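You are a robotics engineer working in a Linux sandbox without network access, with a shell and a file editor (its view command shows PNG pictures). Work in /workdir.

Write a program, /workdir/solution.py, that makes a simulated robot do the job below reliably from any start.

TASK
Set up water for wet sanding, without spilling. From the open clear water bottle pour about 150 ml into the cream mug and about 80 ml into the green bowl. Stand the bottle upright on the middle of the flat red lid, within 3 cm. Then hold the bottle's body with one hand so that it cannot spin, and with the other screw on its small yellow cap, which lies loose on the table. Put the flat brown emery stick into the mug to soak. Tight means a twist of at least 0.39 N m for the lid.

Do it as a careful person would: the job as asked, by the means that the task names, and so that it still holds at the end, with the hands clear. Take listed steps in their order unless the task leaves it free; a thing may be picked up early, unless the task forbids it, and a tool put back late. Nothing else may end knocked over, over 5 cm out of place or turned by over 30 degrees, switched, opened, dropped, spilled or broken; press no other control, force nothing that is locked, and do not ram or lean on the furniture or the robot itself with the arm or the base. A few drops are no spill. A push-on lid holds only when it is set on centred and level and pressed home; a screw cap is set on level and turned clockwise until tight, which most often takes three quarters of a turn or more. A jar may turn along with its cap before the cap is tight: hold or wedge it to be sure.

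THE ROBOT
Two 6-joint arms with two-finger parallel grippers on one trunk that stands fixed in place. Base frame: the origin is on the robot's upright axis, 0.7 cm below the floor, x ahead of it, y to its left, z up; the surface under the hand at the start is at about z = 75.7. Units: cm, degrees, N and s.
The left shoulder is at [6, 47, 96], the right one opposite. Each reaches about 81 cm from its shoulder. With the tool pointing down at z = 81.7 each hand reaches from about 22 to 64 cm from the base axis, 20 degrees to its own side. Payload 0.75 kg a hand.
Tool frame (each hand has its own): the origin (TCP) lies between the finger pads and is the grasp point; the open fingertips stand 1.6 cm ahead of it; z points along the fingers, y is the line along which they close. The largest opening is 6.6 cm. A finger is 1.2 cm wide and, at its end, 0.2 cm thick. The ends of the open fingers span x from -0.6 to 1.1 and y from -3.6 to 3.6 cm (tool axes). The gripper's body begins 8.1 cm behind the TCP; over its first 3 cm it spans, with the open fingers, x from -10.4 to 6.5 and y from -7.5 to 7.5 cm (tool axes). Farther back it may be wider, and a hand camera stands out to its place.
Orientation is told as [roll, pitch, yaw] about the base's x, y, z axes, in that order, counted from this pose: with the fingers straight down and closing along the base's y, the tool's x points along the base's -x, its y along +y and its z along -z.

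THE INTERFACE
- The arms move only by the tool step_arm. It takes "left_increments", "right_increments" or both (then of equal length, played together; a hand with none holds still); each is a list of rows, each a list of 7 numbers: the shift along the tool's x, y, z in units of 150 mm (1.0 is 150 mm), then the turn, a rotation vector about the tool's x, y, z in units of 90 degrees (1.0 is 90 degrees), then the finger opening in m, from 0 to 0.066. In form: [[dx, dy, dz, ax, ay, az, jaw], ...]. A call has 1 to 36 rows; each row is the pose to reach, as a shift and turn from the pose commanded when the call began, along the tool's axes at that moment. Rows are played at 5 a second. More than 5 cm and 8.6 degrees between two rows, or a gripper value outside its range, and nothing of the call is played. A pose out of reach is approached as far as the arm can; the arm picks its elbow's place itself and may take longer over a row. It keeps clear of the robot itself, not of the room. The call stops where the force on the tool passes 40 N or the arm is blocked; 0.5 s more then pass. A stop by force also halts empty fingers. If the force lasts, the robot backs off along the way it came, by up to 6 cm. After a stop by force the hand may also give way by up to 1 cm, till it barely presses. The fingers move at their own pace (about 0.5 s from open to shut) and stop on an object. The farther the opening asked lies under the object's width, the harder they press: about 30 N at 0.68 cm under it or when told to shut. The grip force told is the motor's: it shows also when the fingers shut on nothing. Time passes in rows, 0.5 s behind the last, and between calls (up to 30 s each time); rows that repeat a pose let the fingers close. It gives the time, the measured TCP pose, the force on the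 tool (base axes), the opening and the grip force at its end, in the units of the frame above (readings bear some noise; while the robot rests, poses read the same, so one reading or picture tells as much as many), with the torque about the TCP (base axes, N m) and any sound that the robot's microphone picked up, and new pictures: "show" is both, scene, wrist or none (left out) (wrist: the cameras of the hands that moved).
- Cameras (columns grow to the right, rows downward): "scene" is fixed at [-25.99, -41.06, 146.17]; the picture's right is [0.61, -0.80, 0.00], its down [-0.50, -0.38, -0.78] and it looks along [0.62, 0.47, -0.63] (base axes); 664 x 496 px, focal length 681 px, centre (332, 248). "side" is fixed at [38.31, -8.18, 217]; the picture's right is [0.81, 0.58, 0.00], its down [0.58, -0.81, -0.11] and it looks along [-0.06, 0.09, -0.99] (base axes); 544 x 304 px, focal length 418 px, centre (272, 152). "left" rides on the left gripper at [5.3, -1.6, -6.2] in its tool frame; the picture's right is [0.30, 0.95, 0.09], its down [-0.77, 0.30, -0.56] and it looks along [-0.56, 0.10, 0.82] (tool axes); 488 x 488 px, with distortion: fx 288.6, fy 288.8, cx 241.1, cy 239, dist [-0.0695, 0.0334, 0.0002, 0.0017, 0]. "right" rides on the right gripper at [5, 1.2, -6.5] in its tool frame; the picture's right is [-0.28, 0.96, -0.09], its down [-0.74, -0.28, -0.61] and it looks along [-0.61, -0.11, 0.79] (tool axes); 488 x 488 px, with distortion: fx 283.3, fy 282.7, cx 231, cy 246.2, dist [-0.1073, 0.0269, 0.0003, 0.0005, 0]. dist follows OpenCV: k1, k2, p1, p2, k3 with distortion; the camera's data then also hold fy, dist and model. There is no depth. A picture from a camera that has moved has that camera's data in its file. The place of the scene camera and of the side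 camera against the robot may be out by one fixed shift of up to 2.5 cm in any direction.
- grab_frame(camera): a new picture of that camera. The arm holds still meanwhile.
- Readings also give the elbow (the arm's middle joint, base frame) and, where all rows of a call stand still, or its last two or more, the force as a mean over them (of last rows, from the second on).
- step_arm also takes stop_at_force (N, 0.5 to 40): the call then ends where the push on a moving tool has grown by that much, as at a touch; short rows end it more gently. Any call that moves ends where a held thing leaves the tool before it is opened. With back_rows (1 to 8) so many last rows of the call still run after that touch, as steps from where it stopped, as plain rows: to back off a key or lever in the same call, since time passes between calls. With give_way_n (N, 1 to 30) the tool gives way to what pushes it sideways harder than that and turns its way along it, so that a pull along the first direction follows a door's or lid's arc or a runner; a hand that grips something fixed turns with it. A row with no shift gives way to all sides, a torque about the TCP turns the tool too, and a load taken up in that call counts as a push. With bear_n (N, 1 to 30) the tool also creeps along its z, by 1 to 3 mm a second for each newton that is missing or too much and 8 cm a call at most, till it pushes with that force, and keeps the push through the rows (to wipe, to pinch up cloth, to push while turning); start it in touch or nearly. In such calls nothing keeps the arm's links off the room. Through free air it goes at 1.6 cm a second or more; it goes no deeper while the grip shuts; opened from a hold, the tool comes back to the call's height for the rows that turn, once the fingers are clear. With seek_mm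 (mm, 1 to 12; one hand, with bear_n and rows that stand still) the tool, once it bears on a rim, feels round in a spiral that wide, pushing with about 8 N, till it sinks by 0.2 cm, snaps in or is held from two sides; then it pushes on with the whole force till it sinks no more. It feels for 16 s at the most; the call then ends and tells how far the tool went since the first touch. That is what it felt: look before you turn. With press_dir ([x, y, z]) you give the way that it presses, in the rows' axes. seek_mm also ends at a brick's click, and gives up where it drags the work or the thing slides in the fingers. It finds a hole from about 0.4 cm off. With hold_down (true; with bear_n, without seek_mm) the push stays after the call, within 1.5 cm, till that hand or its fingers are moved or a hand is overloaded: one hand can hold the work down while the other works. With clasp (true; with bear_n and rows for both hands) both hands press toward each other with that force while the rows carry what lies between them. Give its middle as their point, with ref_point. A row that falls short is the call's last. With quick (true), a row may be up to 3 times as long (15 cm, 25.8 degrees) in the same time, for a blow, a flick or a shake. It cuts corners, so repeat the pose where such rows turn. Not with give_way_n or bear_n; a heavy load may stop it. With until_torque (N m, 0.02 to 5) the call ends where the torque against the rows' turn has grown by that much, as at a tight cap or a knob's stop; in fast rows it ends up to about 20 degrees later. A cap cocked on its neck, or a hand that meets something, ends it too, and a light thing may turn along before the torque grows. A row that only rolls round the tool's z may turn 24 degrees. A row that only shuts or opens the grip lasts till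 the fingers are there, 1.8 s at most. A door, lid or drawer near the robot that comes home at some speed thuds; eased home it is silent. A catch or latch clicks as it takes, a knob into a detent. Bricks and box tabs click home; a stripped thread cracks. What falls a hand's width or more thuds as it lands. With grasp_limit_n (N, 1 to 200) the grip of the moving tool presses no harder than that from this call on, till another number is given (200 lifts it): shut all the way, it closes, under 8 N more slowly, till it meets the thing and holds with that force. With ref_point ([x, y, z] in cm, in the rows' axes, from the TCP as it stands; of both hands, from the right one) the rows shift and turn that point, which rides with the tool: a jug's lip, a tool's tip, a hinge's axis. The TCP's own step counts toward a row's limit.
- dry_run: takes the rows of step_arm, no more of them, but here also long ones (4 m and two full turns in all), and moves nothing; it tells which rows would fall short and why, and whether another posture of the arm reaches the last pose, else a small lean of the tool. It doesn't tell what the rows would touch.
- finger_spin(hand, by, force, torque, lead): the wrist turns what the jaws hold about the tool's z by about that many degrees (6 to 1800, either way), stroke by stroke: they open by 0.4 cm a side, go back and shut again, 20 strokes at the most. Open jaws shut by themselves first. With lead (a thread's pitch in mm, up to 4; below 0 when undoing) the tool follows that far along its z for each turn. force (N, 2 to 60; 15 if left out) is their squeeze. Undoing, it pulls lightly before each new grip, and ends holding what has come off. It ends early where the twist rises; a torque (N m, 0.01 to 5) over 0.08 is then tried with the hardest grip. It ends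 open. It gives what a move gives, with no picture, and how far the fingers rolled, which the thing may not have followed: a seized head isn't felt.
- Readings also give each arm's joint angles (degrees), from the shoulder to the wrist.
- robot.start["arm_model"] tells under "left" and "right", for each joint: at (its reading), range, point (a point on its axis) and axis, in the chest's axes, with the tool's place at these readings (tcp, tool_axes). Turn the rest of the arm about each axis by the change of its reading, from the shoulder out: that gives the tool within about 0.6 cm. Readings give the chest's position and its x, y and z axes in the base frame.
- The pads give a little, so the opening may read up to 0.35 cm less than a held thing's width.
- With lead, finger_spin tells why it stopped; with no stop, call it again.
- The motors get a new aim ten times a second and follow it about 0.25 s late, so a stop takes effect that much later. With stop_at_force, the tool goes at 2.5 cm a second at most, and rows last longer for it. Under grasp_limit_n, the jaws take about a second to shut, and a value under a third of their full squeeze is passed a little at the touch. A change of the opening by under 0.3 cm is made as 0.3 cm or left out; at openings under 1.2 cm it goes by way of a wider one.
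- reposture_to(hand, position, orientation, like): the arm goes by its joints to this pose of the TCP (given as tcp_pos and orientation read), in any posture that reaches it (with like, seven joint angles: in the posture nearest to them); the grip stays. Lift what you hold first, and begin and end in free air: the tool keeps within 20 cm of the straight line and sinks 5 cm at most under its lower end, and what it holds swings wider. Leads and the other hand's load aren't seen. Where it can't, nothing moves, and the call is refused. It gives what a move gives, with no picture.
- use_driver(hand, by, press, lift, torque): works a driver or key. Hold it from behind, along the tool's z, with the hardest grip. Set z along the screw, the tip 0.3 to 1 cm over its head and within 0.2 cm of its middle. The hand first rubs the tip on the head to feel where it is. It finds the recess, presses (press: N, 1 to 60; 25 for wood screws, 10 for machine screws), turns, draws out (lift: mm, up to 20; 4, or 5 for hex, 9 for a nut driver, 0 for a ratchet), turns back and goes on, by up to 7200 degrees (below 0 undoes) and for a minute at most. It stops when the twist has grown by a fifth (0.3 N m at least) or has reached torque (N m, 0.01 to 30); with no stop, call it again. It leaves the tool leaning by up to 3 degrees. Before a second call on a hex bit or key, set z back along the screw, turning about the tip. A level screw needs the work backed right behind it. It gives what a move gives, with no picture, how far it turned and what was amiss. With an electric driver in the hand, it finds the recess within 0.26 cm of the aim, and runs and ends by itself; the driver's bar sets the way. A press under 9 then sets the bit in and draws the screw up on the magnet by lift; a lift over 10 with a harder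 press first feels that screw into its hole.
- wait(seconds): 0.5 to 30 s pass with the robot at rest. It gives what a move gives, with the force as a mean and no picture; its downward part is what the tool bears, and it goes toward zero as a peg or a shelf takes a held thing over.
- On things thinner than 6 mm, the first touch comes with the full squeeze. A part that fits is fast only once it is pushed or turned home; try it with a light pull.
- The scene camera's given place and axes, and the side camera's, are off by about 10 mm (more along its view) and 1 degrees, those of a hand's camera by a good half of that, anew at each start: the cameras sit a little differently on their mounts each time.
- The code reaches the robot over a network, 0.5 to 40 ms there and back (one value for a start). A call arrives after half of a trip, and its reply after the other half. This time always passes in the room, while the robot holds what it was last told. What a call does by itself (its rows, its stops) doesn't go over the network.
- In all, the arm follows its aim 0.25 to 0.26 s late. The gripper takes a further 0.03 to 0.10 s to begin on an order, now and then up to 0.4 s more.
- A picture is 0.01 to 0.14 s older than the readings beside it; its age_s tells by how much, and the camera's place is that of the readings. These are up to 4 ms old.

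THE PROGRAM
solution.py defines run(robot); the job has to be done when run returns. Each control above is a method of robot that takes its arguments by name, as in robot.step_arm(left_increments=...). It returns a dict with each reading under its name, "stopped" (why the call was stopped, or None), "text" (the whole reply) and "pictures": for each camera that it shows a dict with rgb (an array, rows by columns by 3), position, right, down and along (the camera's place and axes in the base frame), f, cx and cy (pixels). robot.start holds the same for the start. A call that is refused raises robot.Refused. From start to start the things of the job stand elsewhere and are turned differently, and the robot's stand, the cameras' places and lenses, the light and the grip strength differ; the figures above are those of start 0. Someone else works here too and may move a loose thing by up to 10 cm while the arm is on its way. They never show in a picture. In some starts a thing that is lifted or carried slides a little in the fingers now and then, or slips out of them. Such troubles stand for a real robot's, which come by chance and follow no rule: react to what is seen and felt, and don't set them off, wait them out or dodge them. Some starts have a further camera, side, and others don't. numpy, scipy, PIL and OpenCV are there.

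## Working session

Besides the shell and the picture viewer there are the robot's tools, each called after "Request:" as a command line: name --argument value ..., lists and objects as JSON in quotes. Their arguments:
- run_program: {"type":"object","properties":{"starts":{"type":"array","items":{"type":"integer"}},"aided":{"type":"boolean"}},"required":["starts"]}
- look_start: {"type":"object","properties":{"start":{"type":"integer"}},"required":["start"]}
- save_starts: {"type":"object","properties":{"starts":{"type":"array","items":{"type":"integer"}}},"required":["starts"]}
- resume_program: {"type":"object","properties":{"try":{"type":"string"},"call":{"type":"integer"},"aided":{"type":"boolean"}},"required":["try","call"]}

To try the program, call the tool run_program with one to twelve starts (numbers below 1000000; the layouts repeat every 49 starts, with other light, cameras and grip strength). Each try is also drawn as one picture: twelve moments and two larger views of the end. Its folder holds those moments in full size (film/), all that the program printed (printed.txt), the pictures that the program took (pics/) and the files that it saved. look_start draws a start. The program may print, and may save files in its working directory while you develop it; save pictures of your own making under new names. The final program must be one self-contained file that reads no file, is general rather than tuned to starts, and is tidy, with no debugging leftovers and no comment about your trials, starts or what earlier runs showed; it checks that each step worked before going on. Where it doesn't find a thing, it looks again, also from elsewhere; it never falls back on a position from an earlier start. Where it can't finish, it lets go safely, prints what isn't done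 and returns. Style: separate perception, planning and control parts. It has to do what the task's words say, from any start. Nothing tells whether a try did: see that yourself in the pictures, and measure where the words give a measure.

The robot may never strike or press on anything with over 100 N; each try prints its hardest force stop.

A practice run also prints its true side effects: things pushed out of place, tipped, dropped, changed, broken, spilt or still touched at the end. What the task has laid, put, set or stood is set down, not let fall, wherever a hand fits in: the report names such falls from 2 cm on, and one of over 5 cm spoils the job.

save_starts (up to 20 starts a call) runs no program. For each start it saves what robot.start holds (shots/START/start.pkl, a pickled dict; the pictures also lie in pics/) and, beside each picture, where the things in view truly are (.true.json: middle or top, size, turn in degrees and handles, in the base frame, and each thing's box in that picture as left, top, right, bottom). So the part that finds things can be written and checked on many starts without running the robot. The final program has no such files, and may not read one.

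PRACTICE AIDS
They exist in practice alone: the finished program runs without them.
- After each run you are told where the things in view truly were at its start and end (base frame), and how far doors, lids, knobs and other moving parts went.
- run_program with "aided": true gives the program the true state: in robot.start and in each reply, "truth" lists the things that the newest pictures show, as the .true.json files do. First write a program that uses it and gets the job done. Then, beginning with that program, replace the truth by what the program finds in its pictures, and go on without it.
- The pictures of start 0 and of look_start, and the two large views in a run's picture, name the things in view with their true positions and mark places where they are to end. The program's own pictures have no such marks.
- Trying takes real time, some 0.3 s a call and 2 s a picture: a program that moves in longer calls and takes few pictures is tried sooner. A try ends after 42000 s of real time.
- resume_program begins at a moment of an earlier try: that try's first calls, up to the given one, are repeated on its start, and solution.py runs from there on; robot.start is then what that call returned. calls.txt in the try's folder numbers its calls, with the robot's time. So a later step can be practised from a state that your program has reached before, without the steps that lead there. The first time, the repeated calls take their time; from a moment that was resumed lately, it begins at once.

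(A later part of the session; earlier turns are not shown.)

View /workdir/tmp/a.png

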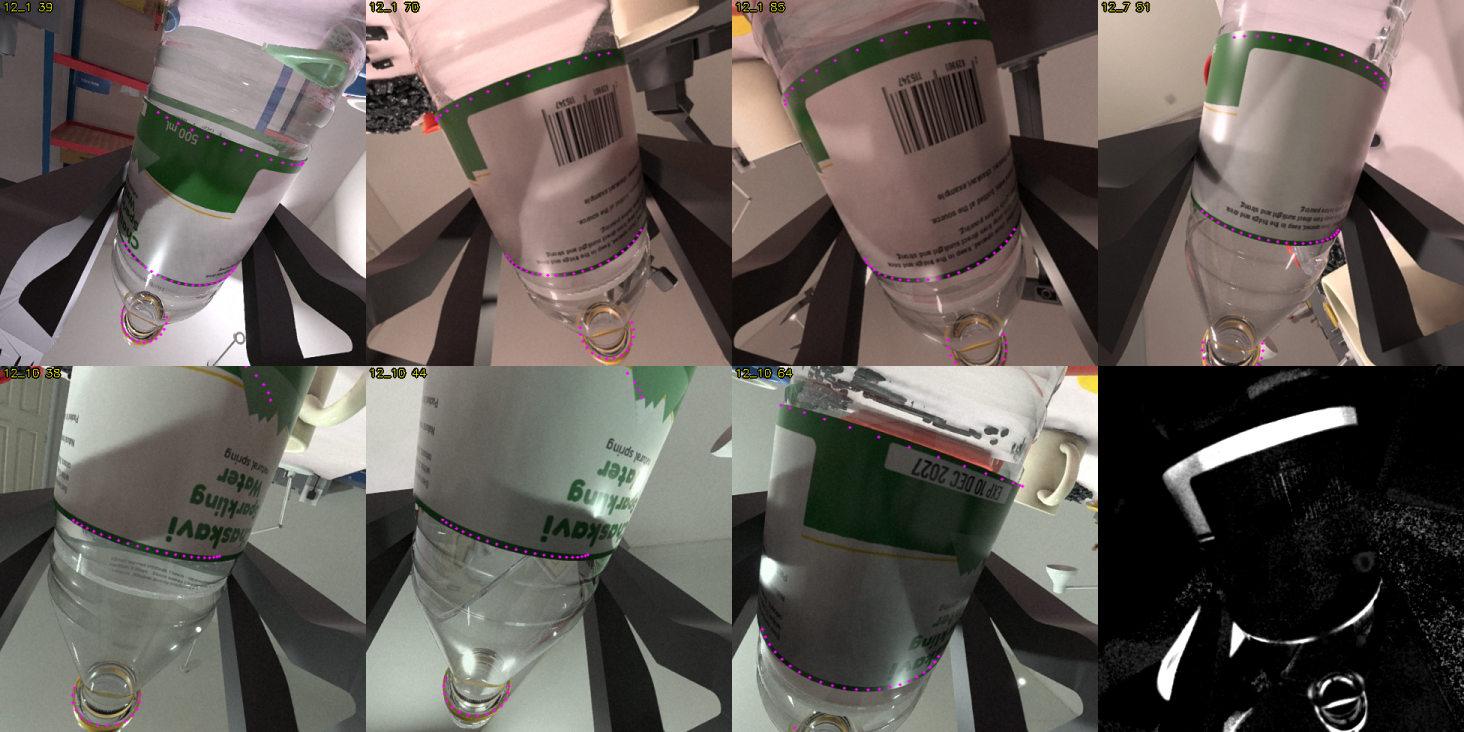

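```bash
cd /workdir; wc -l src/* dev/*.py; cat src/00_head* src/05_facts* src/10_geometry*
```

```text
    12 src/00_head.py
    15 src/05_facts.py
   169 src/10_geometry.py
   319 src/20_pictures.py
   254 src/30_world.py
   174 src/50_room.py
   150 src/60_moves.py
   132 src/70_arm.py
   172 src/80_job.py
     4 src/90_steps.py
   114 dev/common.py
    16 dev/e1.py
    19 dev/e2.py
    13 dev/e3.py
    21 dev/e4.py
    29 dev/e5.py
    27 dev/e6.py
    25 dev/e7.py
    12 dev/ed.py
    13 dev/edge.py
    22 dev/f1.py
    16 dev/f2.py
    44 dev/fing.py
    13 dev/fing2.py
    11 dev/fing3.py
    34 dev/h1.py
    31 dev/h2.py
    81 dev/harness.py
    94 dev/objs.py
    25 dev/p1.py
    15 dev/p2.py
    23 dev/p3.py
    12 dev/p4.py
    28 dev/p5.py
    22 dev/p6.py
    13 dev/p7.py
    46 dev/q1.py
     7 dev/sh.py
  1401 dev/sol.py
     4 dev/t1.py
    14 dev/t2.py
    15 dev/t3.py
    14 dev/t4.py
    13 dev/t5.py
    10 dev/t6.py
     6 dev/t7.py
    32 dev/t8.py
   114 dev/xlib.py
    70 dev/ylib.py
  3920 total
import copy
import itertools
from collections import namedtuple
from functools import partial

import cv2
import numpy as np
from numpy.linalg import inv, norm
from scipy import ndimage
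from scipy.sparse.csgraph import dijkstra
from scipy.spatial.transform import Rotation

# ---------------------------------------------------------------- the job and its things (cm, degrees, ml, N)

PORTIONS = {"mug": 150.0, "bowl": 80.0}
CAP_TORQUE = 0.55

NOMINAL_TABLE = 75.5
BENCH_EDGE, BENCH_TOP = 19.8, 83.6
BOTTLE_HEIGHT, LIP_RADIUS, LID_HEIGHT = 21.3, 1.1, 2.3
LABEL_RADIUS, LABEL_BORDERS = 3.0, (6.5, 12.1)
CAP_SEAT = 20.6

# Half length, half width and corner radius of the room that a thing takes up, and its height.
BLOCKS = {"bottle": (0, 0, 3.3, 21.4), "mug": (0, 0, 4.0, 9.6), "bowl": (0, 0, 6.2, 4.5),
          "lid": (5.6, 1.9, 3.0, 2.6), "cap": (0, 0, 1.5, 1.4), "stick": (7.9, 0.8, 0.1, 1.0)}

# ---------------------------------------------------------------- geometry

EX, EY, EZ = np.eye(3)
TOOL_DOWN = np.diag([-1.0, 1.0, -1.0])
MIRROR = {"left": -1, "right": 1}
OTHER = {"left": "right", "right": "left"}


class Failed(Exception):
    """A step of the job could not be done."""


def unit(v):
    v = np.asarray(v, float)
    return v / np.maximum(norm(v, axis=-1, keepdims=True), 1e-12)


def turn(axis, degrees):
    """Rotation matrices about one axis, for one angle or an array of them."""
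    x, y, z = unit(axis)
    k = np.array([[0, -z, y], [z, 0, -x], [-y, x, 0]])
    a = np.radians(degrees)[..., None, None]
    return np.eye(3) + np.sin(a) * k + (1 - np.cos(a)) * (k @ k)


def turn_by(vector):
    return Rotation.from_rotvec(vector, degrees=True).as_matrix()


def turn_of(matrix):
    return Rotation.from_matrix(matrix).as_rotvec(degrees=True)


def angle_between(a, b):
    return np.degrees(np.arctan2(norm(np.cross(a, b)), np.dot(a, b)))


def turn_onto(a, b):
    """The shortest rotation that takes direction a to direction b."""
    return turn(np.cross(a, b), angle_between(a, b))


def heading(v):
    return np.degrees(np.arctan2(v[1], v[0]))


def pose(position=(0, 0, 0), axes=np.eye(3)):
    position, axes = np.asarray(position, float), np.asarray(axes, float)
    out = np.zeros(np.broadcast_shapes(position.shape[:-1], axes.shape[:-2]) + (4, 4))
    out[..., :3, :3], out[..., :3, 3], out[..., 3, 3] = axes, position, 1
    return out


def small_pose(x):
    """The pose given by a shift and a rotation vector."""
    return pose(x[..., :3], turn_by(x[..., 3:6]))


def small_vector(frame):
    return np.concatenate([frame[..., :3, 3], turn_of(frame[..., :3, :3])], axis=-1)


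def shifted(frame, by):
    return pose(frame[..., :3, 3] + by, frame[..., :3, :3])


def carry(frame, points):
    """Points given in a frame (or in each of many), told in the frame's parent."""
    points = np.asarray(points, float)
    if points.ndim == 1:
        return frame[..., :3, :3] @ points + frame[..., :3, 3]
    return points @ np.swapaxes(frame[..., :3, :3], -1, -2) + frame[..., None, :3, 3]


def tool_axes(azimuth, pitch, roll=0.0):
    """Fingers toward an azimuth, pitched down; with no roll the hand camera is underneath."""
    return turn(EZ, azimuth) @ turn(EY, 90.0 + pitch) @ turn(EZ, roll)


def spun(axis, degrees):
    return pose(axes=turn(axis, degrees))


def combinations(*choices):
    """One flat array for each list of choices, which together run through all their combinations."""
    return [grid.ravel() for grid in np.meshgrid(*choices, indexing="ij")]


def straight(a, b, step=2.0, step_degrees=5.0):
    """Poses on the straight way from a (left out) to b."""
    shift, spin = b[:3, 3] - a[:3, 3], turn_of(b[:3, :3] @ a[:3, :3].T)
    count = int(max(1, np.ceil(norm(shift) / step), np.ceil(norm(spin) / step_degrees)))
    t = np.arange(1, count + 1) / count
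    return pose(a[:3, 3] + t[:, None] * shift, turn(spin, t * norm(spin)) @ a[:3, :3])


def through(frames, step=2.0, step_degrees=5.0):
    return np.concatenate([straight(a, b, step, step_degrees) for a, b in zip(frames, frames[1:])])


def circle(radius, height, count=48):
    a = np.linspace(0, 2 * np.pi, count, endpoint=False)
    return np.c_[radius * np.cos(a), radius * np.sin(a), np.full(count, height)]


def rounded_box(half_length, half_width, radius, height):
    ring = circle(radius, height) @ turn(EZ, 1.0)
    return ring + np.sign(ring) * [half_length - radius, half_width - radius, 0]


def footprint_gap(points, stand, half_length, half_width, radius):
    """Level distance from points to a rounded rectangle."""
    over = np.abs((points[..., :2] - stand[:2, 3]) @ stand[:2, :2]) - [half_length, half_width]
    return np.hypot(np.maximum(over[..., 0], 0), np.maximum(over[..., 1], 0)) - radius


def ramp(value, low, high):
    return np.clip((value - low) / (high - low), 0, 1)


class Kinematics:
    """One arm: waist, shoulder, elbow and a roll-pitch-roll wrist."""

    def __init__(self, side, start):
        model = start["arm_model"][side]
        points = np.array(model["point"])
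        self.mirror = MIRROR[side]
        self.shoulder = points[1] + np.round(start["chest position"], 1)
        upper = points[3] - points[1]
        self.upper, self.fore = norm(upper), norm(points[5] - points[3])
        self.hand = norm(model["tcp"] - points[5])
        outward = turn(EZ, self.mirror * model["at"][0]) @ EX
        self.crook = np.degrees(np.arctan2(upper @ outward, upper[2])) - model["at"][1]
        self.low, self.high = np.delete(model["range"], 2, axis=0).T

    def links(self, q):
        """Elbow, wrist and tool pose for joint angles q."""
        q, m = np.moveaxis(np.asarray(q, float), -1, 0), self.mirror
        waist = turn(EZ, m * q[0])
        elbow = self.shoulder + (waist @ turn(EY, q[1] + self.crook))[..., 2] * self.upper
        forearm = waist @ turn(EY, q[1] + q[2])
        wrist = elbow + forearm[..., 2] * self.fore
        axes = forearm @ turn(EZ, m * q[3]) @ turn(EY, q[4]) @ turn(EZ, m * q[5])
        return elbow, wrist, pose(wrist + axes[..., 2] * self.hand, axes)

    def forward(self, q):
        return self.links(q)[2]

    def inverse(self, tool, bend):
        """Joint angles with the wrist bent to the side `bend` (+1 or -1); NaN where out of reach."""
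        axes = tool[..., :3, :3]
        x, y, z = np.moveaxis(tool[..., :3, 3] - axes[..., 2] * self.hand - self.shoulder, -1, 0)
        far = np.sqrt(x * x + y * y + z * z)
        waist, lean = np.degrees(np.arctan2(y, x)), np.degrees(np.arccos(z / far))
        with np.errstate(invalid="ignore"):
            upper = lean - np.degrees(np.arccos((self.upper**2 + far**2 - self.fore**2) / (2 * self.upper * far)))
            fore = lean + np.degrees(np.arccos((self.fore**2 + far**2 - self.upper**2) / (2 * self.fore * far)))
        w = np.swapaxes(turn(EZ, waist) @ turn(EY, fore), -1, -2) @ axes
        first = np.degrees(np.arctan2(bend * w[..., 1, 2], bend * w[..., 0, 2]))
        pitch = bend * np.degrees(np.arccos(np.clip(w[..., 2, 2], -1, 1)))
        last = np.degrees(np.arctan2(bend * w[..., 2, 1], -bend * w[..., 2, 0]))
        m, shoulder = self.mirror, upper - self.crook
        return np.stack([m * waist, shoulder, fore - shoulder, m * first, pitch, m * last], axis=-1)

    def margin(self, q):
        """Degrees left to the nearest joint limit; very negative where out of reach."""
        return np.nan_to_num(np.minimum(q - self.low, self.high - q), nan=-99.0).min(axis=-1)
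```

```bash
cd /workdir; cat src/20_pictures*
```

```text
# ---------------------------------------------------------------- perception: single pictures

FINGER_EDGES = np.array([[[1.535, 1.731, -2.0], [0.787, 0.216, 1.6]],
                         [[0.45, 0.0, 1.646], [-0.45, 0.0, 1.646]],
                         [[-0.228, 0.0, 1.6], [-1.501, 0.345, -2.0]]])
FINGER_CORNERS = np.array([[0.8, 0.22, 1.65], [0.8, 0, 1.65], [-0.6, 0, 1.65],
                           [-2.6, 0.6, -5], [-2.6, 3, -4], [1.6, 1.9, -2.4]])

# Each tint is 1 on its thing and 0 around it; r, g and b are logarithms, counted from the cloth's colour.
TINTS = {
    "red": lambda r, g, b: ramp(r - g, 0, 0.8) * ramp(g - b, 0.5, 0.3),
    "green": lambda r, g, b: ramp(g - np.maximum(r, b - 0.05), 0, 0.3),
    "yellow": lambda r, g, b: ramp(g - b, 0, 0.8) * ramp(r - g, -0.25, -0.1),
    "pale yellow": lambda r, g, b: ramp(g - b, 0, 0.4) * ramp(r - g, -0.25, -0.1),
    "cream": lambda r, g, b: ramp(g - b, 0, 0.15),
    "shaded cream": lambda r, g, b: ramp(g - b, 0, 0.12) * (0.6 + 1.2 * ramp(g, 0.3, -0.9)),
    "tan": lambda r, g, b: ramp(r - b, 0.1, 0.45) * ramp(g - b, 0.05, 0.25),
    "brown": lambda r, g, b: ramp(b, 0, -0.8),
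    "print": lambda r, g, b: ramp(g - np.minimum(r, b), 0.05, 0.3),
    "black": lambda r, g, b: ramp(g, 0, -1.6),
}


class Picture:
    """A picture with its lens and the best known pose of its camera."""

    def __init__(self, source, data, readings, cloth=None):
        self.source, self.rgb = source, np.ascontiguousarray(data["rgb"], np.uint8)
        self.size = np.array(self.rgb.shape[1::-1])
        self.focal = np.array([data["f"], data.get("fy", data["f"])])
        self.centre = np.array([data["cx"], data["cy"]])
        self.distortion = np.array(data.get("dist", np.zeros(5)), float)
        axes = np.array([data["right"], data["down"], data["along"]]).T
        self.frame = pose(data["position"], Rotation.from_matrix(axes).as_matrix())
        self.hidden = np.zeros(self.rgb.shape[:2], np.uint8)
        self.joints = read_joints(readings, source) if source in MIRROR else np.zeros(6)
        self.jaw = readings.get(source + "_opening")
        self.cloth = self.bright_colour()
        if cloth is not None:
            self.cloth = cloth * self.cloth.mean() / cloth.mean()
        self.tints = {}

    def bright_colour(self):
        pixels = self.rgb[::2, ::2].reshape(-1, 3)
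        dimmest = pixels.min(axis=1)
        bright = pixels[dimmest >= np.percentile(dimmest, 75)]
        unclipped = bright[bright.max(axis=1) < 250]
        return np.median(unclipped if len(unclipped) > 800 else bright, axis=0) + 1

    def logarithms(self):
        smooth = cv2.GaussianBlur(self.rgb.astype(np.float32), (0, 0), 0.7)
        return np.moveaxis(np.log(smooth / np.float32(self.cloth) + 0.08), 2, 0)

    def tint(self, colour):
        if colour not in self.tints:
            self.tints[colour] = TINTS[colour](*self.logarithms())
        return self.tints[colour]

    def project(self, points):
        """Pixels of points; those far outside the view are kept just off the picture."""
        local = (points - self.frame[:3, 3]) @ self.frame[:3, :3]
        depth = np.maximum(local[..., 2], norm(local[..., :2], axis=-1) / 1.9 + 1e-6)
        x, y = local[..., 0] / depth, local[..., 1] / depth
        k1, k2, p1, p2, k3 = self.distortion
        r = x * x + y * y
        gain = 1 + r * (k1 + r * (k2 + r * k3))
        bent = [x * gain + 2 * p1 * x * y + p2 * (r + 2 * x * x), y * gain + 2 * p2 * x * y + p1 * (r + 2 * y * y)]
        return np.stack(bent, axis=-1) * self.focal + self.centre

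    def on_plane(self, pixels, height):
        """Where the rays of the pixels meet a level plane; very far off if they do not."""
        lens = np.array([[self.focal[0], 0, self.centre[0]], [0, self.focal[1], self.centre[1]], [0, 0, 1]])
        flat = cv2.undistortPoints(np.asarray(pixels, float).reshape(-1, 1, 2), lens, self.distortion)[:, 0]
        rays = np.c_[flat, np.ones(len(flat))] @ self.frame[:3, :3].T
        length = (height - self.frame[2, 3]) / (rays[:, 2:] + 1e-9)
        return self.frame[:3, 3] + rays * np.where(length > 0, length, 1e4)

    def scale(self, point):
        """Pixels per centimetre at a point."""
        return self.focal[0] / norm(point - self.frame[:3, 3])

    def pixels_for(self, length, frame):
        return int(np.clip(length * self.scale(frame[:3, 3]), 4, 36))

    def shows(self, pixels):
        inside = ((pixels >= 3) & (pixels < self.size - 3)).all(axis=-1)
        column, row = np.moveaxis(np.clip(pixels, 0, self.size - 1).astype(int), -1, 0)
        return inside & (self.hidden[row, column] == 0)

    def hide(self, points, border=4):
        corners = cv2.convexHull(self.project(points).astype(np.int32))
        cv2.fillConvexPoly(self.hidden, corners, 1)
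        cv2.polylines(self.hidden, [corners], True, 1, 2 * border)


def read_joints(readings, side):
    return np.delete(np.array(readings[side + "_joint angles"], float), 2)


def read_tool(readings, side):
    axes = Rotation.from_euler("xyz", readings[side + "_orientation"], degrees=True).as_matrix()
    return pose(readings[side + "_tcp_pos"], axes @ TOOL_DOWN)


def sample(image, pixels):
    column, row = np.moveaxis(pixels.astype(np.float32), -1, 0)
    return cv2.remap(image, column, row, cv2.INTER_LINEAR, borderMode=cv2.BORDER_REPLICATE).astype(float)


def slopes(image, pixels, normals, reach, blur):
    """How fast an image changes on short lines through the pixels, scaled to the height of a step."""
    steps = np.arange(-reach - 2, reach + 2.1, 0.5)
    values = sample(image, pixels[:, None] + steps[:, None] * normals[:, None])
    return steps[4:-4], ndimage.gaussian_filter1d(values, 2 * blur, axis=1, order=1)[:, 4:-4] * 5 * blur


def peaks(steps, values):
    k = np.clip(values.argmax(axis=1), 1, len(steps) - 2)
    before, top, after = (values[np.arange(len(k)), k + i] for i in (-1, 0, 1))
    part = (before - after) / (2 * np.minimum(before - 2 * top + after, -1e-9))
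    return steps[k] + np.clip(part, -1, 1) * (steps[1] - steps[0]), top


def silhouette(picture, frame, body, count):
    """Points on the outline of a convex body, and the outward directions there in the picture."""
    pixels = picture.project(carry(frame, body))
    first = cv2.convexHull(pixels.astype(np.float32), returnPoints=False)[:, 0]
    second = np.roll(first, -1)
    sides = pixels[second] - pixels[first]
    lengths = norm(sides, axis=1) + 1e-9
    ends = np.cumsum(lengths)
    along = (np.arange(count) + 0.5) / count * ends[-1]
    k = np.searchsorted(ends, along)
    part = ((ends[k] - along) / lengths[k])[:, None]
    return body[first[k]] * part + body[second[k]] * (1 - part), sides[k, ::-1] * [1, -1] / lengths[k, None]


class Shape:
    """The convex part of a thing that is traced in pictures, with its origin `lift` over the thing's foot.

    Of a hollow thing only the near side is traced, and its `mouth` if it has one.
    """

    def __init__(self, colour, layers, long=False, hollow=False, mouth=None, seed=None, handle=None):
        points = np.vstack(layers)
        self.lift = (points[:, 2].min() + points[:, 2].max()) / 2
        self.points, self.mouth, self.handle = (
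            None if part is None else np.array(part) - self.lift * EZ for part in (points, mouth, handle))
        self.colour, self.seed, self.long, self.hollow = colour, seed or colour, long, hollow
        self.spread = np.array([5, 5, 1, 2, 2, 20 if long else 0.01])

    def outline(self, picture, frame):
        points, normals = silhouette(picture, frame, self.points, 48)
        if self.hollow:
            toward = unit(carry(inv(frame), picture.frame[:3, 3]) - points)
            near = (unit(points * [1, 1, 0]) * toward).sum(axis=1) > -0.25
            points, normals = points[near], normals[near]
        if self.mouth is None:
            return points, normals
        return map(np.vstack, zip((points, normals), silhouette(picture, frame, self.mouth, 40)))


class Fingers:
    """The edges of the fingers, in the tool's frame, as their own hand's camera sees them."""

    colour, long, spread = "black", False, np.array([0.5, 0.5, 0.5, 0.7, 0.7, 0.7])

    def __init__(self, jaw):
        points = np.vstack([np.linspace(a, b, n + 2)[1:-1] for (a, b), n in zip(FINGER_EDGES, (20, 8, 20))])
        ways = np.repeat(FINGER_EDGES[:, 1] - FINGER_EDGES[:, 0], (20, 8, 20), axis=0)
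        points = points + EY * jaw / 2
        self.points, self.ways = np.vstack([points, points * [1, -1, 1]]), np.vstack([ways, ways * [-1, 1, -1]])

    def outline(self, picture, frame):
        here, there = picture.project(carry(frame, np.stack([self.points, self.points + self.ways * 1e-3])))
        return self.points, unit(there - here)[:, ::-1] * [-1, 1]


class HeldBottle:
    """The neck ring and the label's two green borders, as the hand that holds the bottle sees them."""

    colour, long, lift, spread = "print", False, 10.0, np.array([1.5, 0.3, 1.5, 2, 8, 0.01])
    borders = np.vstack([circle(LABEL_RADIUS, height - 10.0, 90) for height in LABEL_BORDERS])

    def outline(self, picture, frame):
        toward = unit(carry(inv(frame), picture.frame[:3, 3]) - self.borders)
        points = self.borders[(unit(self.borders * [1, 1, 0]) * toward).sum(axis=1) > 0.15]
        ahead = points + np.cross(EZ, points) * 1e-3
        here, there = picture.project(carry(frame, np.stack([points, ahead])))
        ring = SHAPES["bottle"]
        rim = silhouette(picture, frame, ring.points + (ring.lift - self.lift) * EZ, 24)
        return map(np.vstack, zip((points, unit(there - here)[:, ::-1] * [-1, 1]), rim))


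SHAPES = {
    "lid": Shape("red", [rounded_box(8.45, 2.3, 0.3, 0.1), rounded_box(8.5, 4.8, 3.1, 1.0),
                         rounded_box(8.47, 4.87, 3.0, 2.5)], long=True),
    "bowl": Shape("green", [circle(3.65, 0.3), circle(6.18, 3.7), circle(6.18, 4.15)]),
    "mug": Shape("shaded cream", [circle(3.8, 0.2), circle(3.9, 9.4)], hollow=True, mouth=circle(3.55, 9.4),
                 seed="cream", handle=[[4.8, 0, 8.0], [6.0, 0, 7.9], [7.0, 0, 6.7], [7.1, 0, 5.4], [6.4, 0, 3.9]]),
    "cap": Shape("yellow", [circle(1.45, 0.1), circle(1.45, 1.3)]),
    "bottle": Shape("pale yellow", [circle(1.6, 19.65), circle(1.6, 20.05)], hollow=True),
    "stick": Shape("brown", [rounded_box(8.0, 0.88, 0.02, z) for z in (0.0, 0.9)], long=True, seed="tan",
                   handle=[[x, 0, 0.9] for x in range(2, 8)]),
}


class Sighting:
    """A shape fitted to the edges of one picture, starting from a guess of its pose."""

    def __init__(self, picture, shape, guess, reach):
        self.picture, self.shape, self.frame = picture, shape, guess
        self.fit = self.cover = 0.0
        self.slide(reach)
        anchor = self.frame
        for step in [step for step in (20, 12, 8, 5) if step < 0.8 * reach] + [4, 3, 2, 2]:
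            if not self.refine(step, anchor):
                self.fit = self.cover = 0.0
                break
        self.in_camera = inv(picture.frame) @ self.frame

    @property
    def place(self):
        """The pose in the base frame, by what is now known of the camera."""
        return self.picture.frame @ self.in_camera

    @property
    def good(self):
        return self.fit > 0.45 and self.cover > 0.3

    def distance(self, point):
        """How far off a point lies; the line of sight, which one picture tells poorly, counts less."""
        middle = self.in_camera[:3, 3]
        offset = carry(inv(self.picture.frame), point) - middle
        return norm(offset - 0.6 * (offset @ unit(middle)) * unit(middle))

    def edges(self, reach):
        points, normals = self.shape.outline(self.picture, self.frame)
        pixels = self.picture.project(carry(self.frame, points))
        steps, rises = slopes(self.picture.tint(self.shape.colour), pixels, normals, reach, 1.2)
        return points, normals, pixels, steps, -rises

    def slide(self, reach):
        """Shift the guess across the view to where its outline meets the most edges."""
        _, normals, pixels, steps, drops = self.edges(reach)
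        drops = ndimage.maximum_filter1d(np.clip(drops, 0, 0.6), 1 + int(reach) // 3, axis=1)
        grid = np.arange(-int(reach), int(reach) + 1)
        shifts = np.stack(np.meshgrid(grid, grid), axis=-1).reshape(-1, 2)
        shifts = shifts[norm(shifts, axis=1) <= reach]
        k = np.clip(np.round((shifts @ normals.T - steps[0]) * 2).astype(int), 0, len(steps) - 1)
        votes = (drops[np.arange(len(drops)), k] * self.picture.shows(pixels + shifts[:, None])).sum(axis=1)
        best = shifts[np.argmax(votes * (1 - 0.15 * norm(shifts, axis=1) / reach))]
        camera = self.picture.frame
        depth = (self.frame[:3, 3] - camera[:3, 3]) @ camera[:3, 2]
        self.frame = shifted(self.frame, camera[:3, :2] @ (best / self.picture.focal) * depth)

    def refine(self, reach, anchor):
        points, normals, pixels, steps, drops = self.edges(reach)
        offsets, strength = peaks(steps, drops * (1 - 0.3 * (steps / reach) ** 2))
        found = pixels + offsets[:, None] * normals
        steps, changes = slopes(self.picture.rgb, found, normals, 2, 0.6)
        found = found + peaks(steps, norm(changes, axis=2))[0][:, None] * normals
        shown = self.picture.shows(found)
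        valid = shown & (strength > 0.15)
        if valid.sum() < 8:
            return False
        for _ in range(2):
            nudged = self.frame @ small_pose(np.vstack([np.zeros(6), np.eye(6) * 1e-3]))
            gaps = ((self.picture.project(carry(nudged, points)) - found) * normals).sum(axis=-1)
            weights = np.sqrt(valid / (1 + (gaps[0] / (0.25 * reach)) ** 2))
            self.equations = np.c_[(gaps[1:] - gaps[0]).T * 1e3, gaps[0]] * weights[:, None]
            prior = np.c_[np.eye(6), small_vector(inv(anchor) @ self.frame)] * (reach / self.shape.spread)[:, None]
            both = np.vstack([self.equations, prior])
            change = -np.linalg.lstsq(both[:, :6], both[:, 6], rcond=None)[0]
            self.frame = self.frame @ small_pose(change)
            self.equations[:, 6] += self.equations[:, :6] @ change
        matched = (valid & (np.abs(gaps[0]) < 0.8 + 0.015 * self.picture.scale(self.frame[:3, 3]))).sum()
        self.fit, self.cover = matched / shown.sum(), matched / len(points)
        return True

    def constraint(self, floor):
        """Six linear equations in the shape's offset from this fit, which trust it no further than `floor`."""
        rows = np.linalg.qr(self.equations, mode="r")[:6]
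        blur = rows[:, :6] * floor
        return np.linalg.solve(np.linalg.cholesky(np.eye(6) + blur @ blur.T), rows)


def blobs(picture, shape, height, level):
    """Middle, long direction and relative size of each patch of the shape's colour, laid out at its height."""
    mask = ((picture.tint(shape.seed) > level) & (picture.hidden == 0)).astype(np.uint8)
    mask = cv2.morphologyEx(mask, cv2.MORPH_CLOSE, np.ones((3, 3), np.uint8))
    for contour in cv2.findContours(mask, cv2.RETR_LIST, cv2.CHAIN_APPROX_SIMPLE)[0]:
        hull = cv2.convexHull(contour)
        moments = cv2.moments(hull)
        if moments["m00"] < 20 or cv2.contourArea(contour, True) > 0:
            continue
        middle = picture.on_plane([moments["m10"] / moments["m00"], moments["m01"] / moments["m00"]], height)[0]
        if middle[0] > 12 and np.hypot(middle[0], max(abs(middle[1]) - 45, 0)) < 90:
            rim = picture.on_plane(hull[:, 0], height)[:, :2]
            _, (length, width), yaw = cv2.minAreaRect(rim.astype(np.float32))
            frame = pose(middle, turn(EZ, (yaw if length > width else yaw + 90) if shape.long else 0.0))
            whole = cv2.convexHull(picture.project(carry(frame, shape.points)).astype(np.float32))
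            yield frame, moments["m00"] / max(cv2.contourArea(whole), 1)


def search(picture, name, height, around, within):
    """Sightings at every place around a point where the picture may show the thing."""
    shape, guesses = SHAPES[name], []
    for level in (0.6, 0.25) if shape.hollow else (0.55,):
        for frame, size in blobs(picture, shape, height + shape.lift, level):
            if (0.15 if name == "stick" else 0.3) < size < 3 and norm(frame[:2, 3] - around[:2]) < within:
                for along in (-4, 0, 4) if name == "stick" else (0,):
                    guess = frame @ pose(EX * along)
                    if all(norm(guess[:3] - other[:3]) > 0.7 for other in guesses):
                        guesses.append(guess)
    found = [Sighting(picture, shape, guess, picture.pixels_for(2, guess)) for guess in guesses[:30]]
    return [sighting for sighting in found if sighting.good]
```

```bash
cd /workdir; cat src/30_world*
```

```text
# ---------------------------------------------------------------- perception: the world from many pictures

GRID = np.dstack(np.mgrid[10:100, -105:105]).astype(float)


class Mark:
    """One resting place of a thing: x, y, height of its foot over the table, and yaw."""

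    def __init__(self, name, where):
        self.name, self.where, self.sightings = name, np.array(where, float), []
        self.expected = self.where.copy()


class World:
    """Where the things are, found together with the errors of the cameras and of the arms' readings."""

    SOURCES = ("left", "right", "scene", "side")
    # Likely errors of a source: joint offsets, pose of the arm's base, pose of the camera on its mount.
    ARM_ERRORS = [0.8, 0.8, 0.8, 2.5, 2.5, 2.5, 0.4, 0.4, 0.3, 0.35, 0.35, 0.01, 0.6, 0.6, 0.8, 0.7, 0.7, 0.7]
    FIXED_ERRORS = [1e-3] * 12 + [2.0, 2.0, 2.5, 1.2, 1.2, 1.2]
    POSTURE_ERRORS = [0.08, 0.08, 0.08, 0.25, 0.25, 0.25]
    SHAPE_ERRORS = np.array([0.04, 0.04, 0.04, 0.7, 0.7, 0.5])

    def __init__(self, start, kinematics):
        self.kinematics = kinematics
        self.mounts, self.cloths = {}, {}
        self.errors = np.zeros((len(self.SOURCES), 18))
        self.table = np.array([[NOMINAL_TABLE]])
        self.marks, self.places, self.fingers = [], {}, []
        self.slack, self.newest = {}, {}
        self.handles = {}
        self.free_spots = self.clutter = None

    @property
    def table_height(self):
        return self.table[0, 0]

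    def tool(self, side, joints):
        """The tool's true pose at these joint readings."""
        offsets, base, slack = self.arm_errors(side)
        return base @ self.kinematics[side].forward(joints + offsets) @ slack

    def arm_errors(self, side):
        errors, shoulder = self.errors[self.SOURCES.index(side)], self.kinematics[side].shoulder
        slack = self.slack.get(self.newest.get(side), np.zeros(6))
        return errors[:6], pose(shoulder) @ small_pose(errors[6:12]) @ pose(-shoulder), small_pose(slack)

    def mount(self, source):
        return self.mounts[source] @ small_pose(self.errors[self.SOURCES.index(source), 12:])

    def holders(self, pictures, slack):
        """The pose of what carries the camera, for each of the pictures."""
        frames = np.tile(np.eye(4), (len(pictures), 1, 1))
        for side, arm in self.kinematics.items():
            own = [i for i, picture in enumerate(pictures) if picture.source == side]
            if own:
                offsets, base, _ = self.arm_errors(side)
                frames[own] = base @ arm.forward([pictures[i].joints + offsets for i in own]) @ small_pose(slack[own])
        return frames

    def develop(self, source, data, readings):
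        """Turn a camera's reply into a picture that knows its pose and what its fingers hide."""
        picture = Picture(source, data, readings, self.cloths.get(source))
        holder = read_tool(readings, source) if source in MIRROR else np.eye(4)
        self.mounts.setdefault(source, inv(holder) @ picture.frame)
        self.newest[source] = picture
        holder = self.holders([picture], np.zeros((1, 6)))[0]
        picture.frame = holder @ self.mount(source)
        if source in MIRROR:
            if not self.cloths:
                sighting = Sighting(picture, Fingers(picture.jaw), holder, 36)
                if sighting.fit > 0.6:
                    self.fingers.append(sighting)
                    holder = sighting.frame
            for sign in (1, -1):
                picture.hide(carry(holder, (FINGER_CORNERS + EY * picture.jaw / 2) * [1, sign, 1]))
        return picture

    def foot(self, name):
        x, y, height, _ = self.places[name].where
        return np.array([x, y, self.table_height + height])

    def frame(self, name):
        return pose(self.foot(name) + SHAPES[name].lift * EZ, turn(EZ, self.places[name].where[3]))

    def stand(self, name):
        """The frame at a thing's foot, with x toward its handle."""
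        return pose(self.foot(name), turn(EZ, self.handles.get(name, self.places[name].where[3])))

    def put(self, name, x, y, height=0.0, yaw=0.0):
        """Begin a new resting place, which pictures have yet to pin down."""
        self.places[name] = Mark(name, [x, y, height, yaw if SHAPES[name].long else 0.0])
        self.marks.append(self.places[name])

    def track(self, name, pictures, tolerance):
        """Sightings of a thing at the place where it is believed to be."""
        guess, found = self.frame(name), []
        for picture in pictures:
            if picture.shows(picture.project(carry(guess, SHAPES[name].points))).mean() > 0.35:
                found.append(Sighting(picture, SHAPES[name], guess, picture.pixels_for(tolerance, guess)))
        return [s for s in found if s.good and s.distance(guess[:3, 3]) < tolerance]

    def discover(self, name, pictures, tolerance, within):
        """The best set of sightings, one to a picture, that agree on a place."""
        last = self.foot(name) if name in self.places else np.zeros(3)
        found = [s for picture in pictures for s in search(picture, name, self.table_height, last, within)]
        found = sorted((s for s in found if not self.explained(s)), key=lambda s: s.cover)
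        groups = [list({s.picture: s for s in found if s.distance(seed.place[:3, 3]) < tolerance}.values())
                  for seed in found]
        return max(groups, key=support, default=[])

    def explained(self, sighting):
        """Whether another thing was sighted better at the same spot of the same picture."""
        ray = sighting.in_camera[:3, 3]
        return any(other.picture is sighting.picture and other.shape is not sighting.shape
                   and other.cover > sighting.cover - 0.1 and angle_between(ray, other.in_camera[:3, 3]) < 1
                   for mark in self.places.values() for other in mark.sightings)

    def observe(self, name, pictures, tolerance=1.2, needed=1.0, within=np.inf):
        """Add what the pictures show of a thing, which may have been moved, and return those sightings."""
        found = self.track(name, pictures, tolerance) if name in self.places else []
        if support(found) < needed:
            elsewhere = self.discover(name, pictures, tolerance, within)
            if support(elsewhere) >= needed:
                found, best = elsewhere, max(elsewhere, key=lambda s: s.cover).place
                self.put(name, *best[:2, 3], yaw=heading(best[:3, 0]))
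        if found:
            mark = self.places[name]
            mark.sightings = [s for s in mark.sightings if s.picture not in pictures] + found
        return found

    def find_handle(self, name, pictures):
        """Note the direction of the mug's handle, or of the stick's bare wooden end."""
        shape, frame = SHAPES[name], self.frame(name)
        turns = np.arange(0, 360, 180 if shape.long else 10)
        votes = np.zeros(len(turns))
        for sighting in self.places[name].sightings:
            picture = sighting.picture
            if picture in pictures:
                pixels = picture.project(carry(frame @ pose(axes=turn(EZ, turns)), shape.handle))
                tint = picture.tint(shape.seed).copy()
                if shape.hollow:
                    body = cv2.convexHull(picture.project(carry(frame, shape.points)).astype(np.int32))
                    cv2.fillConvexPoly(tint, body, 0.3)
                votes += ((np.minimum(sample(tint, pixels), 0.8) - 0.3) * picture.shows(pixels)).sum(axis=1)
        self.handles[name] = self.places[name].where[3] + turns[votes.argmax()]

    def adjust(self, rounds=3):
        """Robust least squares over all sightings so far."""
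        marks = [mark for mark in self.marks if mark.sightings]
        sightings = [s for mark in marks for s in mark.sightings] + self.fingers
        if not marks:
            return
        pictures = list(dict.fromkeys(s.picture for s in sightings))
        view = np.array([pictures.index(s.picture) for s in sightings])
        source = np.array([self.SOURCES.index(s.picture.source) for s in sightings])
        owner = np.array([i for i, mark in enumerate(marks) for _ in mark.sightings] + [0] * len(self.fingers))
        things = len(sightings) - len(self.fingers)
        lifts = np.outer([s.shape.lift for s in sightings[:things]], EZ)
        where, expected = np.array([m.where for m in marks]), np.array([m.expected for m in marks])
        slack = np.array([self.slack.get(picture, np.zeros(6)) for picture in pictures])
        yaws = np.array([heading(s.place[:3, 0]) for s in sightings[:things]])
        flips = 180 * np.round((yaws - where[owner[:things], 3]) / 180)
        seen = inv([s.in_camera for s in sightings])
        rules = np.array([s.constraint(self.SHAPE_ERRORS) for s in sightings])

        def misfits():
            frames = self.holders(pictures, slack)[view]
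            mounts = np.array([self.mount(name) if name in self.mounts else np.eye(4) for name in self.SOURCES])
            cameras, at = frames @ mounts[source], where[owner[:things]]
            frames[:things] = pose(at[:, :3] + lifts + self.table_height * EZ, turn(EZ, at[:, 3] + flips))
            return np.einsum("nij,nj->ni", rules[..., :6], small_vector(seen @ inv(cameras) @ frames)) + rules[..., 6]

        raised = expected[:, 2:3] > 0
        solve_blocks(misfits, rounds, [
            (self.errors, source, 0, [self.ARM_ERRORS] * 2 + [self.FIXED_ERRORS] * 2),
            (slack, view, 0, self.POSTURE_ERRORS),
            (where, owner, expected, [5, 5, 0.03, 30] + raised * [0, 0, 0.1, 0]),
            (self.table, 0 * view, NOMINAL_TABLE, 2.0)])
        for mark, values in zip(marks, where):
            mark.where = values
        self.slack = dict(zip(pictures, slack))
        self.place_cameras(pictures)

    def place_cameras(self, pictures):
        slack = np.array([self.slack.get(picture, np.zeros(6)) for picture in pictures])
        for picture, holder in zip(pictures, self.holders(pictures, slack)):
            picture.frame = holder @ self.mount(picture.source)

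    def build(self, pictures):
        """Find all things afresh: the large ones first, which correct the cameras for the small ones."""
        self.marks, self.places = [], {}
        for names, tolerance in ((("lid", "bowl"), 8.0), (("mug", "cap"), 3.0), (SHAPES, 1.5), (SHAPES, 0.8)):
            for name in names:
                self.observe(name, pictures, tolerance)
            self.adjust(6)
            self.place_cameras(pictures)

    def map_table(self, pictures):
        """Find the bare cloth among the things of the job, and the distances to the clutter around them."""
        cells, layers = np.dstack([GRID, np.full(GRID.shape[:2], self.table_height)]), []
        for picture in pictures:
            pixels = picture.project(cells)
            r, g, b = (sample(layer, pixels) for layer in picture.logarithms())
            layers.append(np.ma.masked_array([r - g, g - b, g], [~picture.shows(pixels)] * 3))
        red, yellow, bright = np.ma.median(np.ma.stack(layers), axis=0)
        odd = (abs(red) > 0.12) | (abs(yellow) > 0.055) | (bright < -0.6)
        near = np.min([footprint_gap(cells, self.stand(name), *BLOCKS[name][:3]) for name in self.places], axis=0)
        known = (near < 4.5) | (GRID[..., 0] < BENCH_EDGE + 6)
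        small = odd.filled(False) & ~known
        large = ndimage.binary_opening(ndimage.binary_fill_holes(small), np.ones((5, 5)))
        self.clutter = [(ndimage.distance_transform_edt(~mask), height) for mask, height in ((small, 1.5), (large, 6.0))]
        among = np.zeros(GRID.shape[:2], np.uint8)
        corners = np.array([(self.foot(name)[:2] - GRID[0, 0])[::-1] for name in self.places], np.int32)
        cv2.fillConvexPoly(among, cv2.convexHull(corners), 1)
        among = ndimage.distance_transform_edt(1 - among) < 3
        self.free_spots = cells[among & (self.clutter[0][0] > 4)]

    def learn_cloth(self, pictures):
        """Keep the cloth's colour in each camera, for pictures that show little of it."""
        for source in self.mounts:
            own = [picture for picture in pictures if picture.source == source]
            self.cloths[source] = np.median([unit(picture.cloth) for picture in own], axis=0)


def support(sightings):
    return sum(sighting.cover for sighting in sightings)


def solve_blocks(misfits, rounds, groups):
    """Gauss-Newton steps with outlier weights, changing the unknowns in place.

    A group is: unknowns (blocks by entries), the block that each misfit hangs on, expected values, likely errors.
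    """
    for left in range(rounds, 0, -1):
        base, columns = misfits(), []
        for values, block, _, _ in groups:
            slope = np.zeros(base.shape + values.shape)
            for k in range(values.shape[1]):
                values[:, k] += 1e-4
                slope[np.arange(len(base)), :, block, k] = (misfits() - base) * 1e4
                values[:, k] -= 1e-4
            columns.append(slope.reshape(base.shape + (-1,)))
        weights = 1 / np.sqrt(1 + (base**2).sum(axis=1, keepdims=True) / (9 * 4.0 ** max(left - 3, 0)))
        slope = (np.concatenate(columns, axis=2) * weights[..., None]).reshape(base.size, -1)
        stiffness = np.concatenate([np.broadcast_to(likely, v.shape).ravel() ** -2.0 for v, _, _, likely in groups])
        strain = np.concatenate([(values - expected).ravel() for values, _, expected, _ in groups])
        step = np.linalg.solve(slope.T @ slope + np.diag(stiffness),
                               slope.T @ (base * weights).ravel() + stiffness * strain)
        for values, _, _, _ in groups:
            values -= step[:values.size].reshape(values.shape)
            step = step[values.size:]
```

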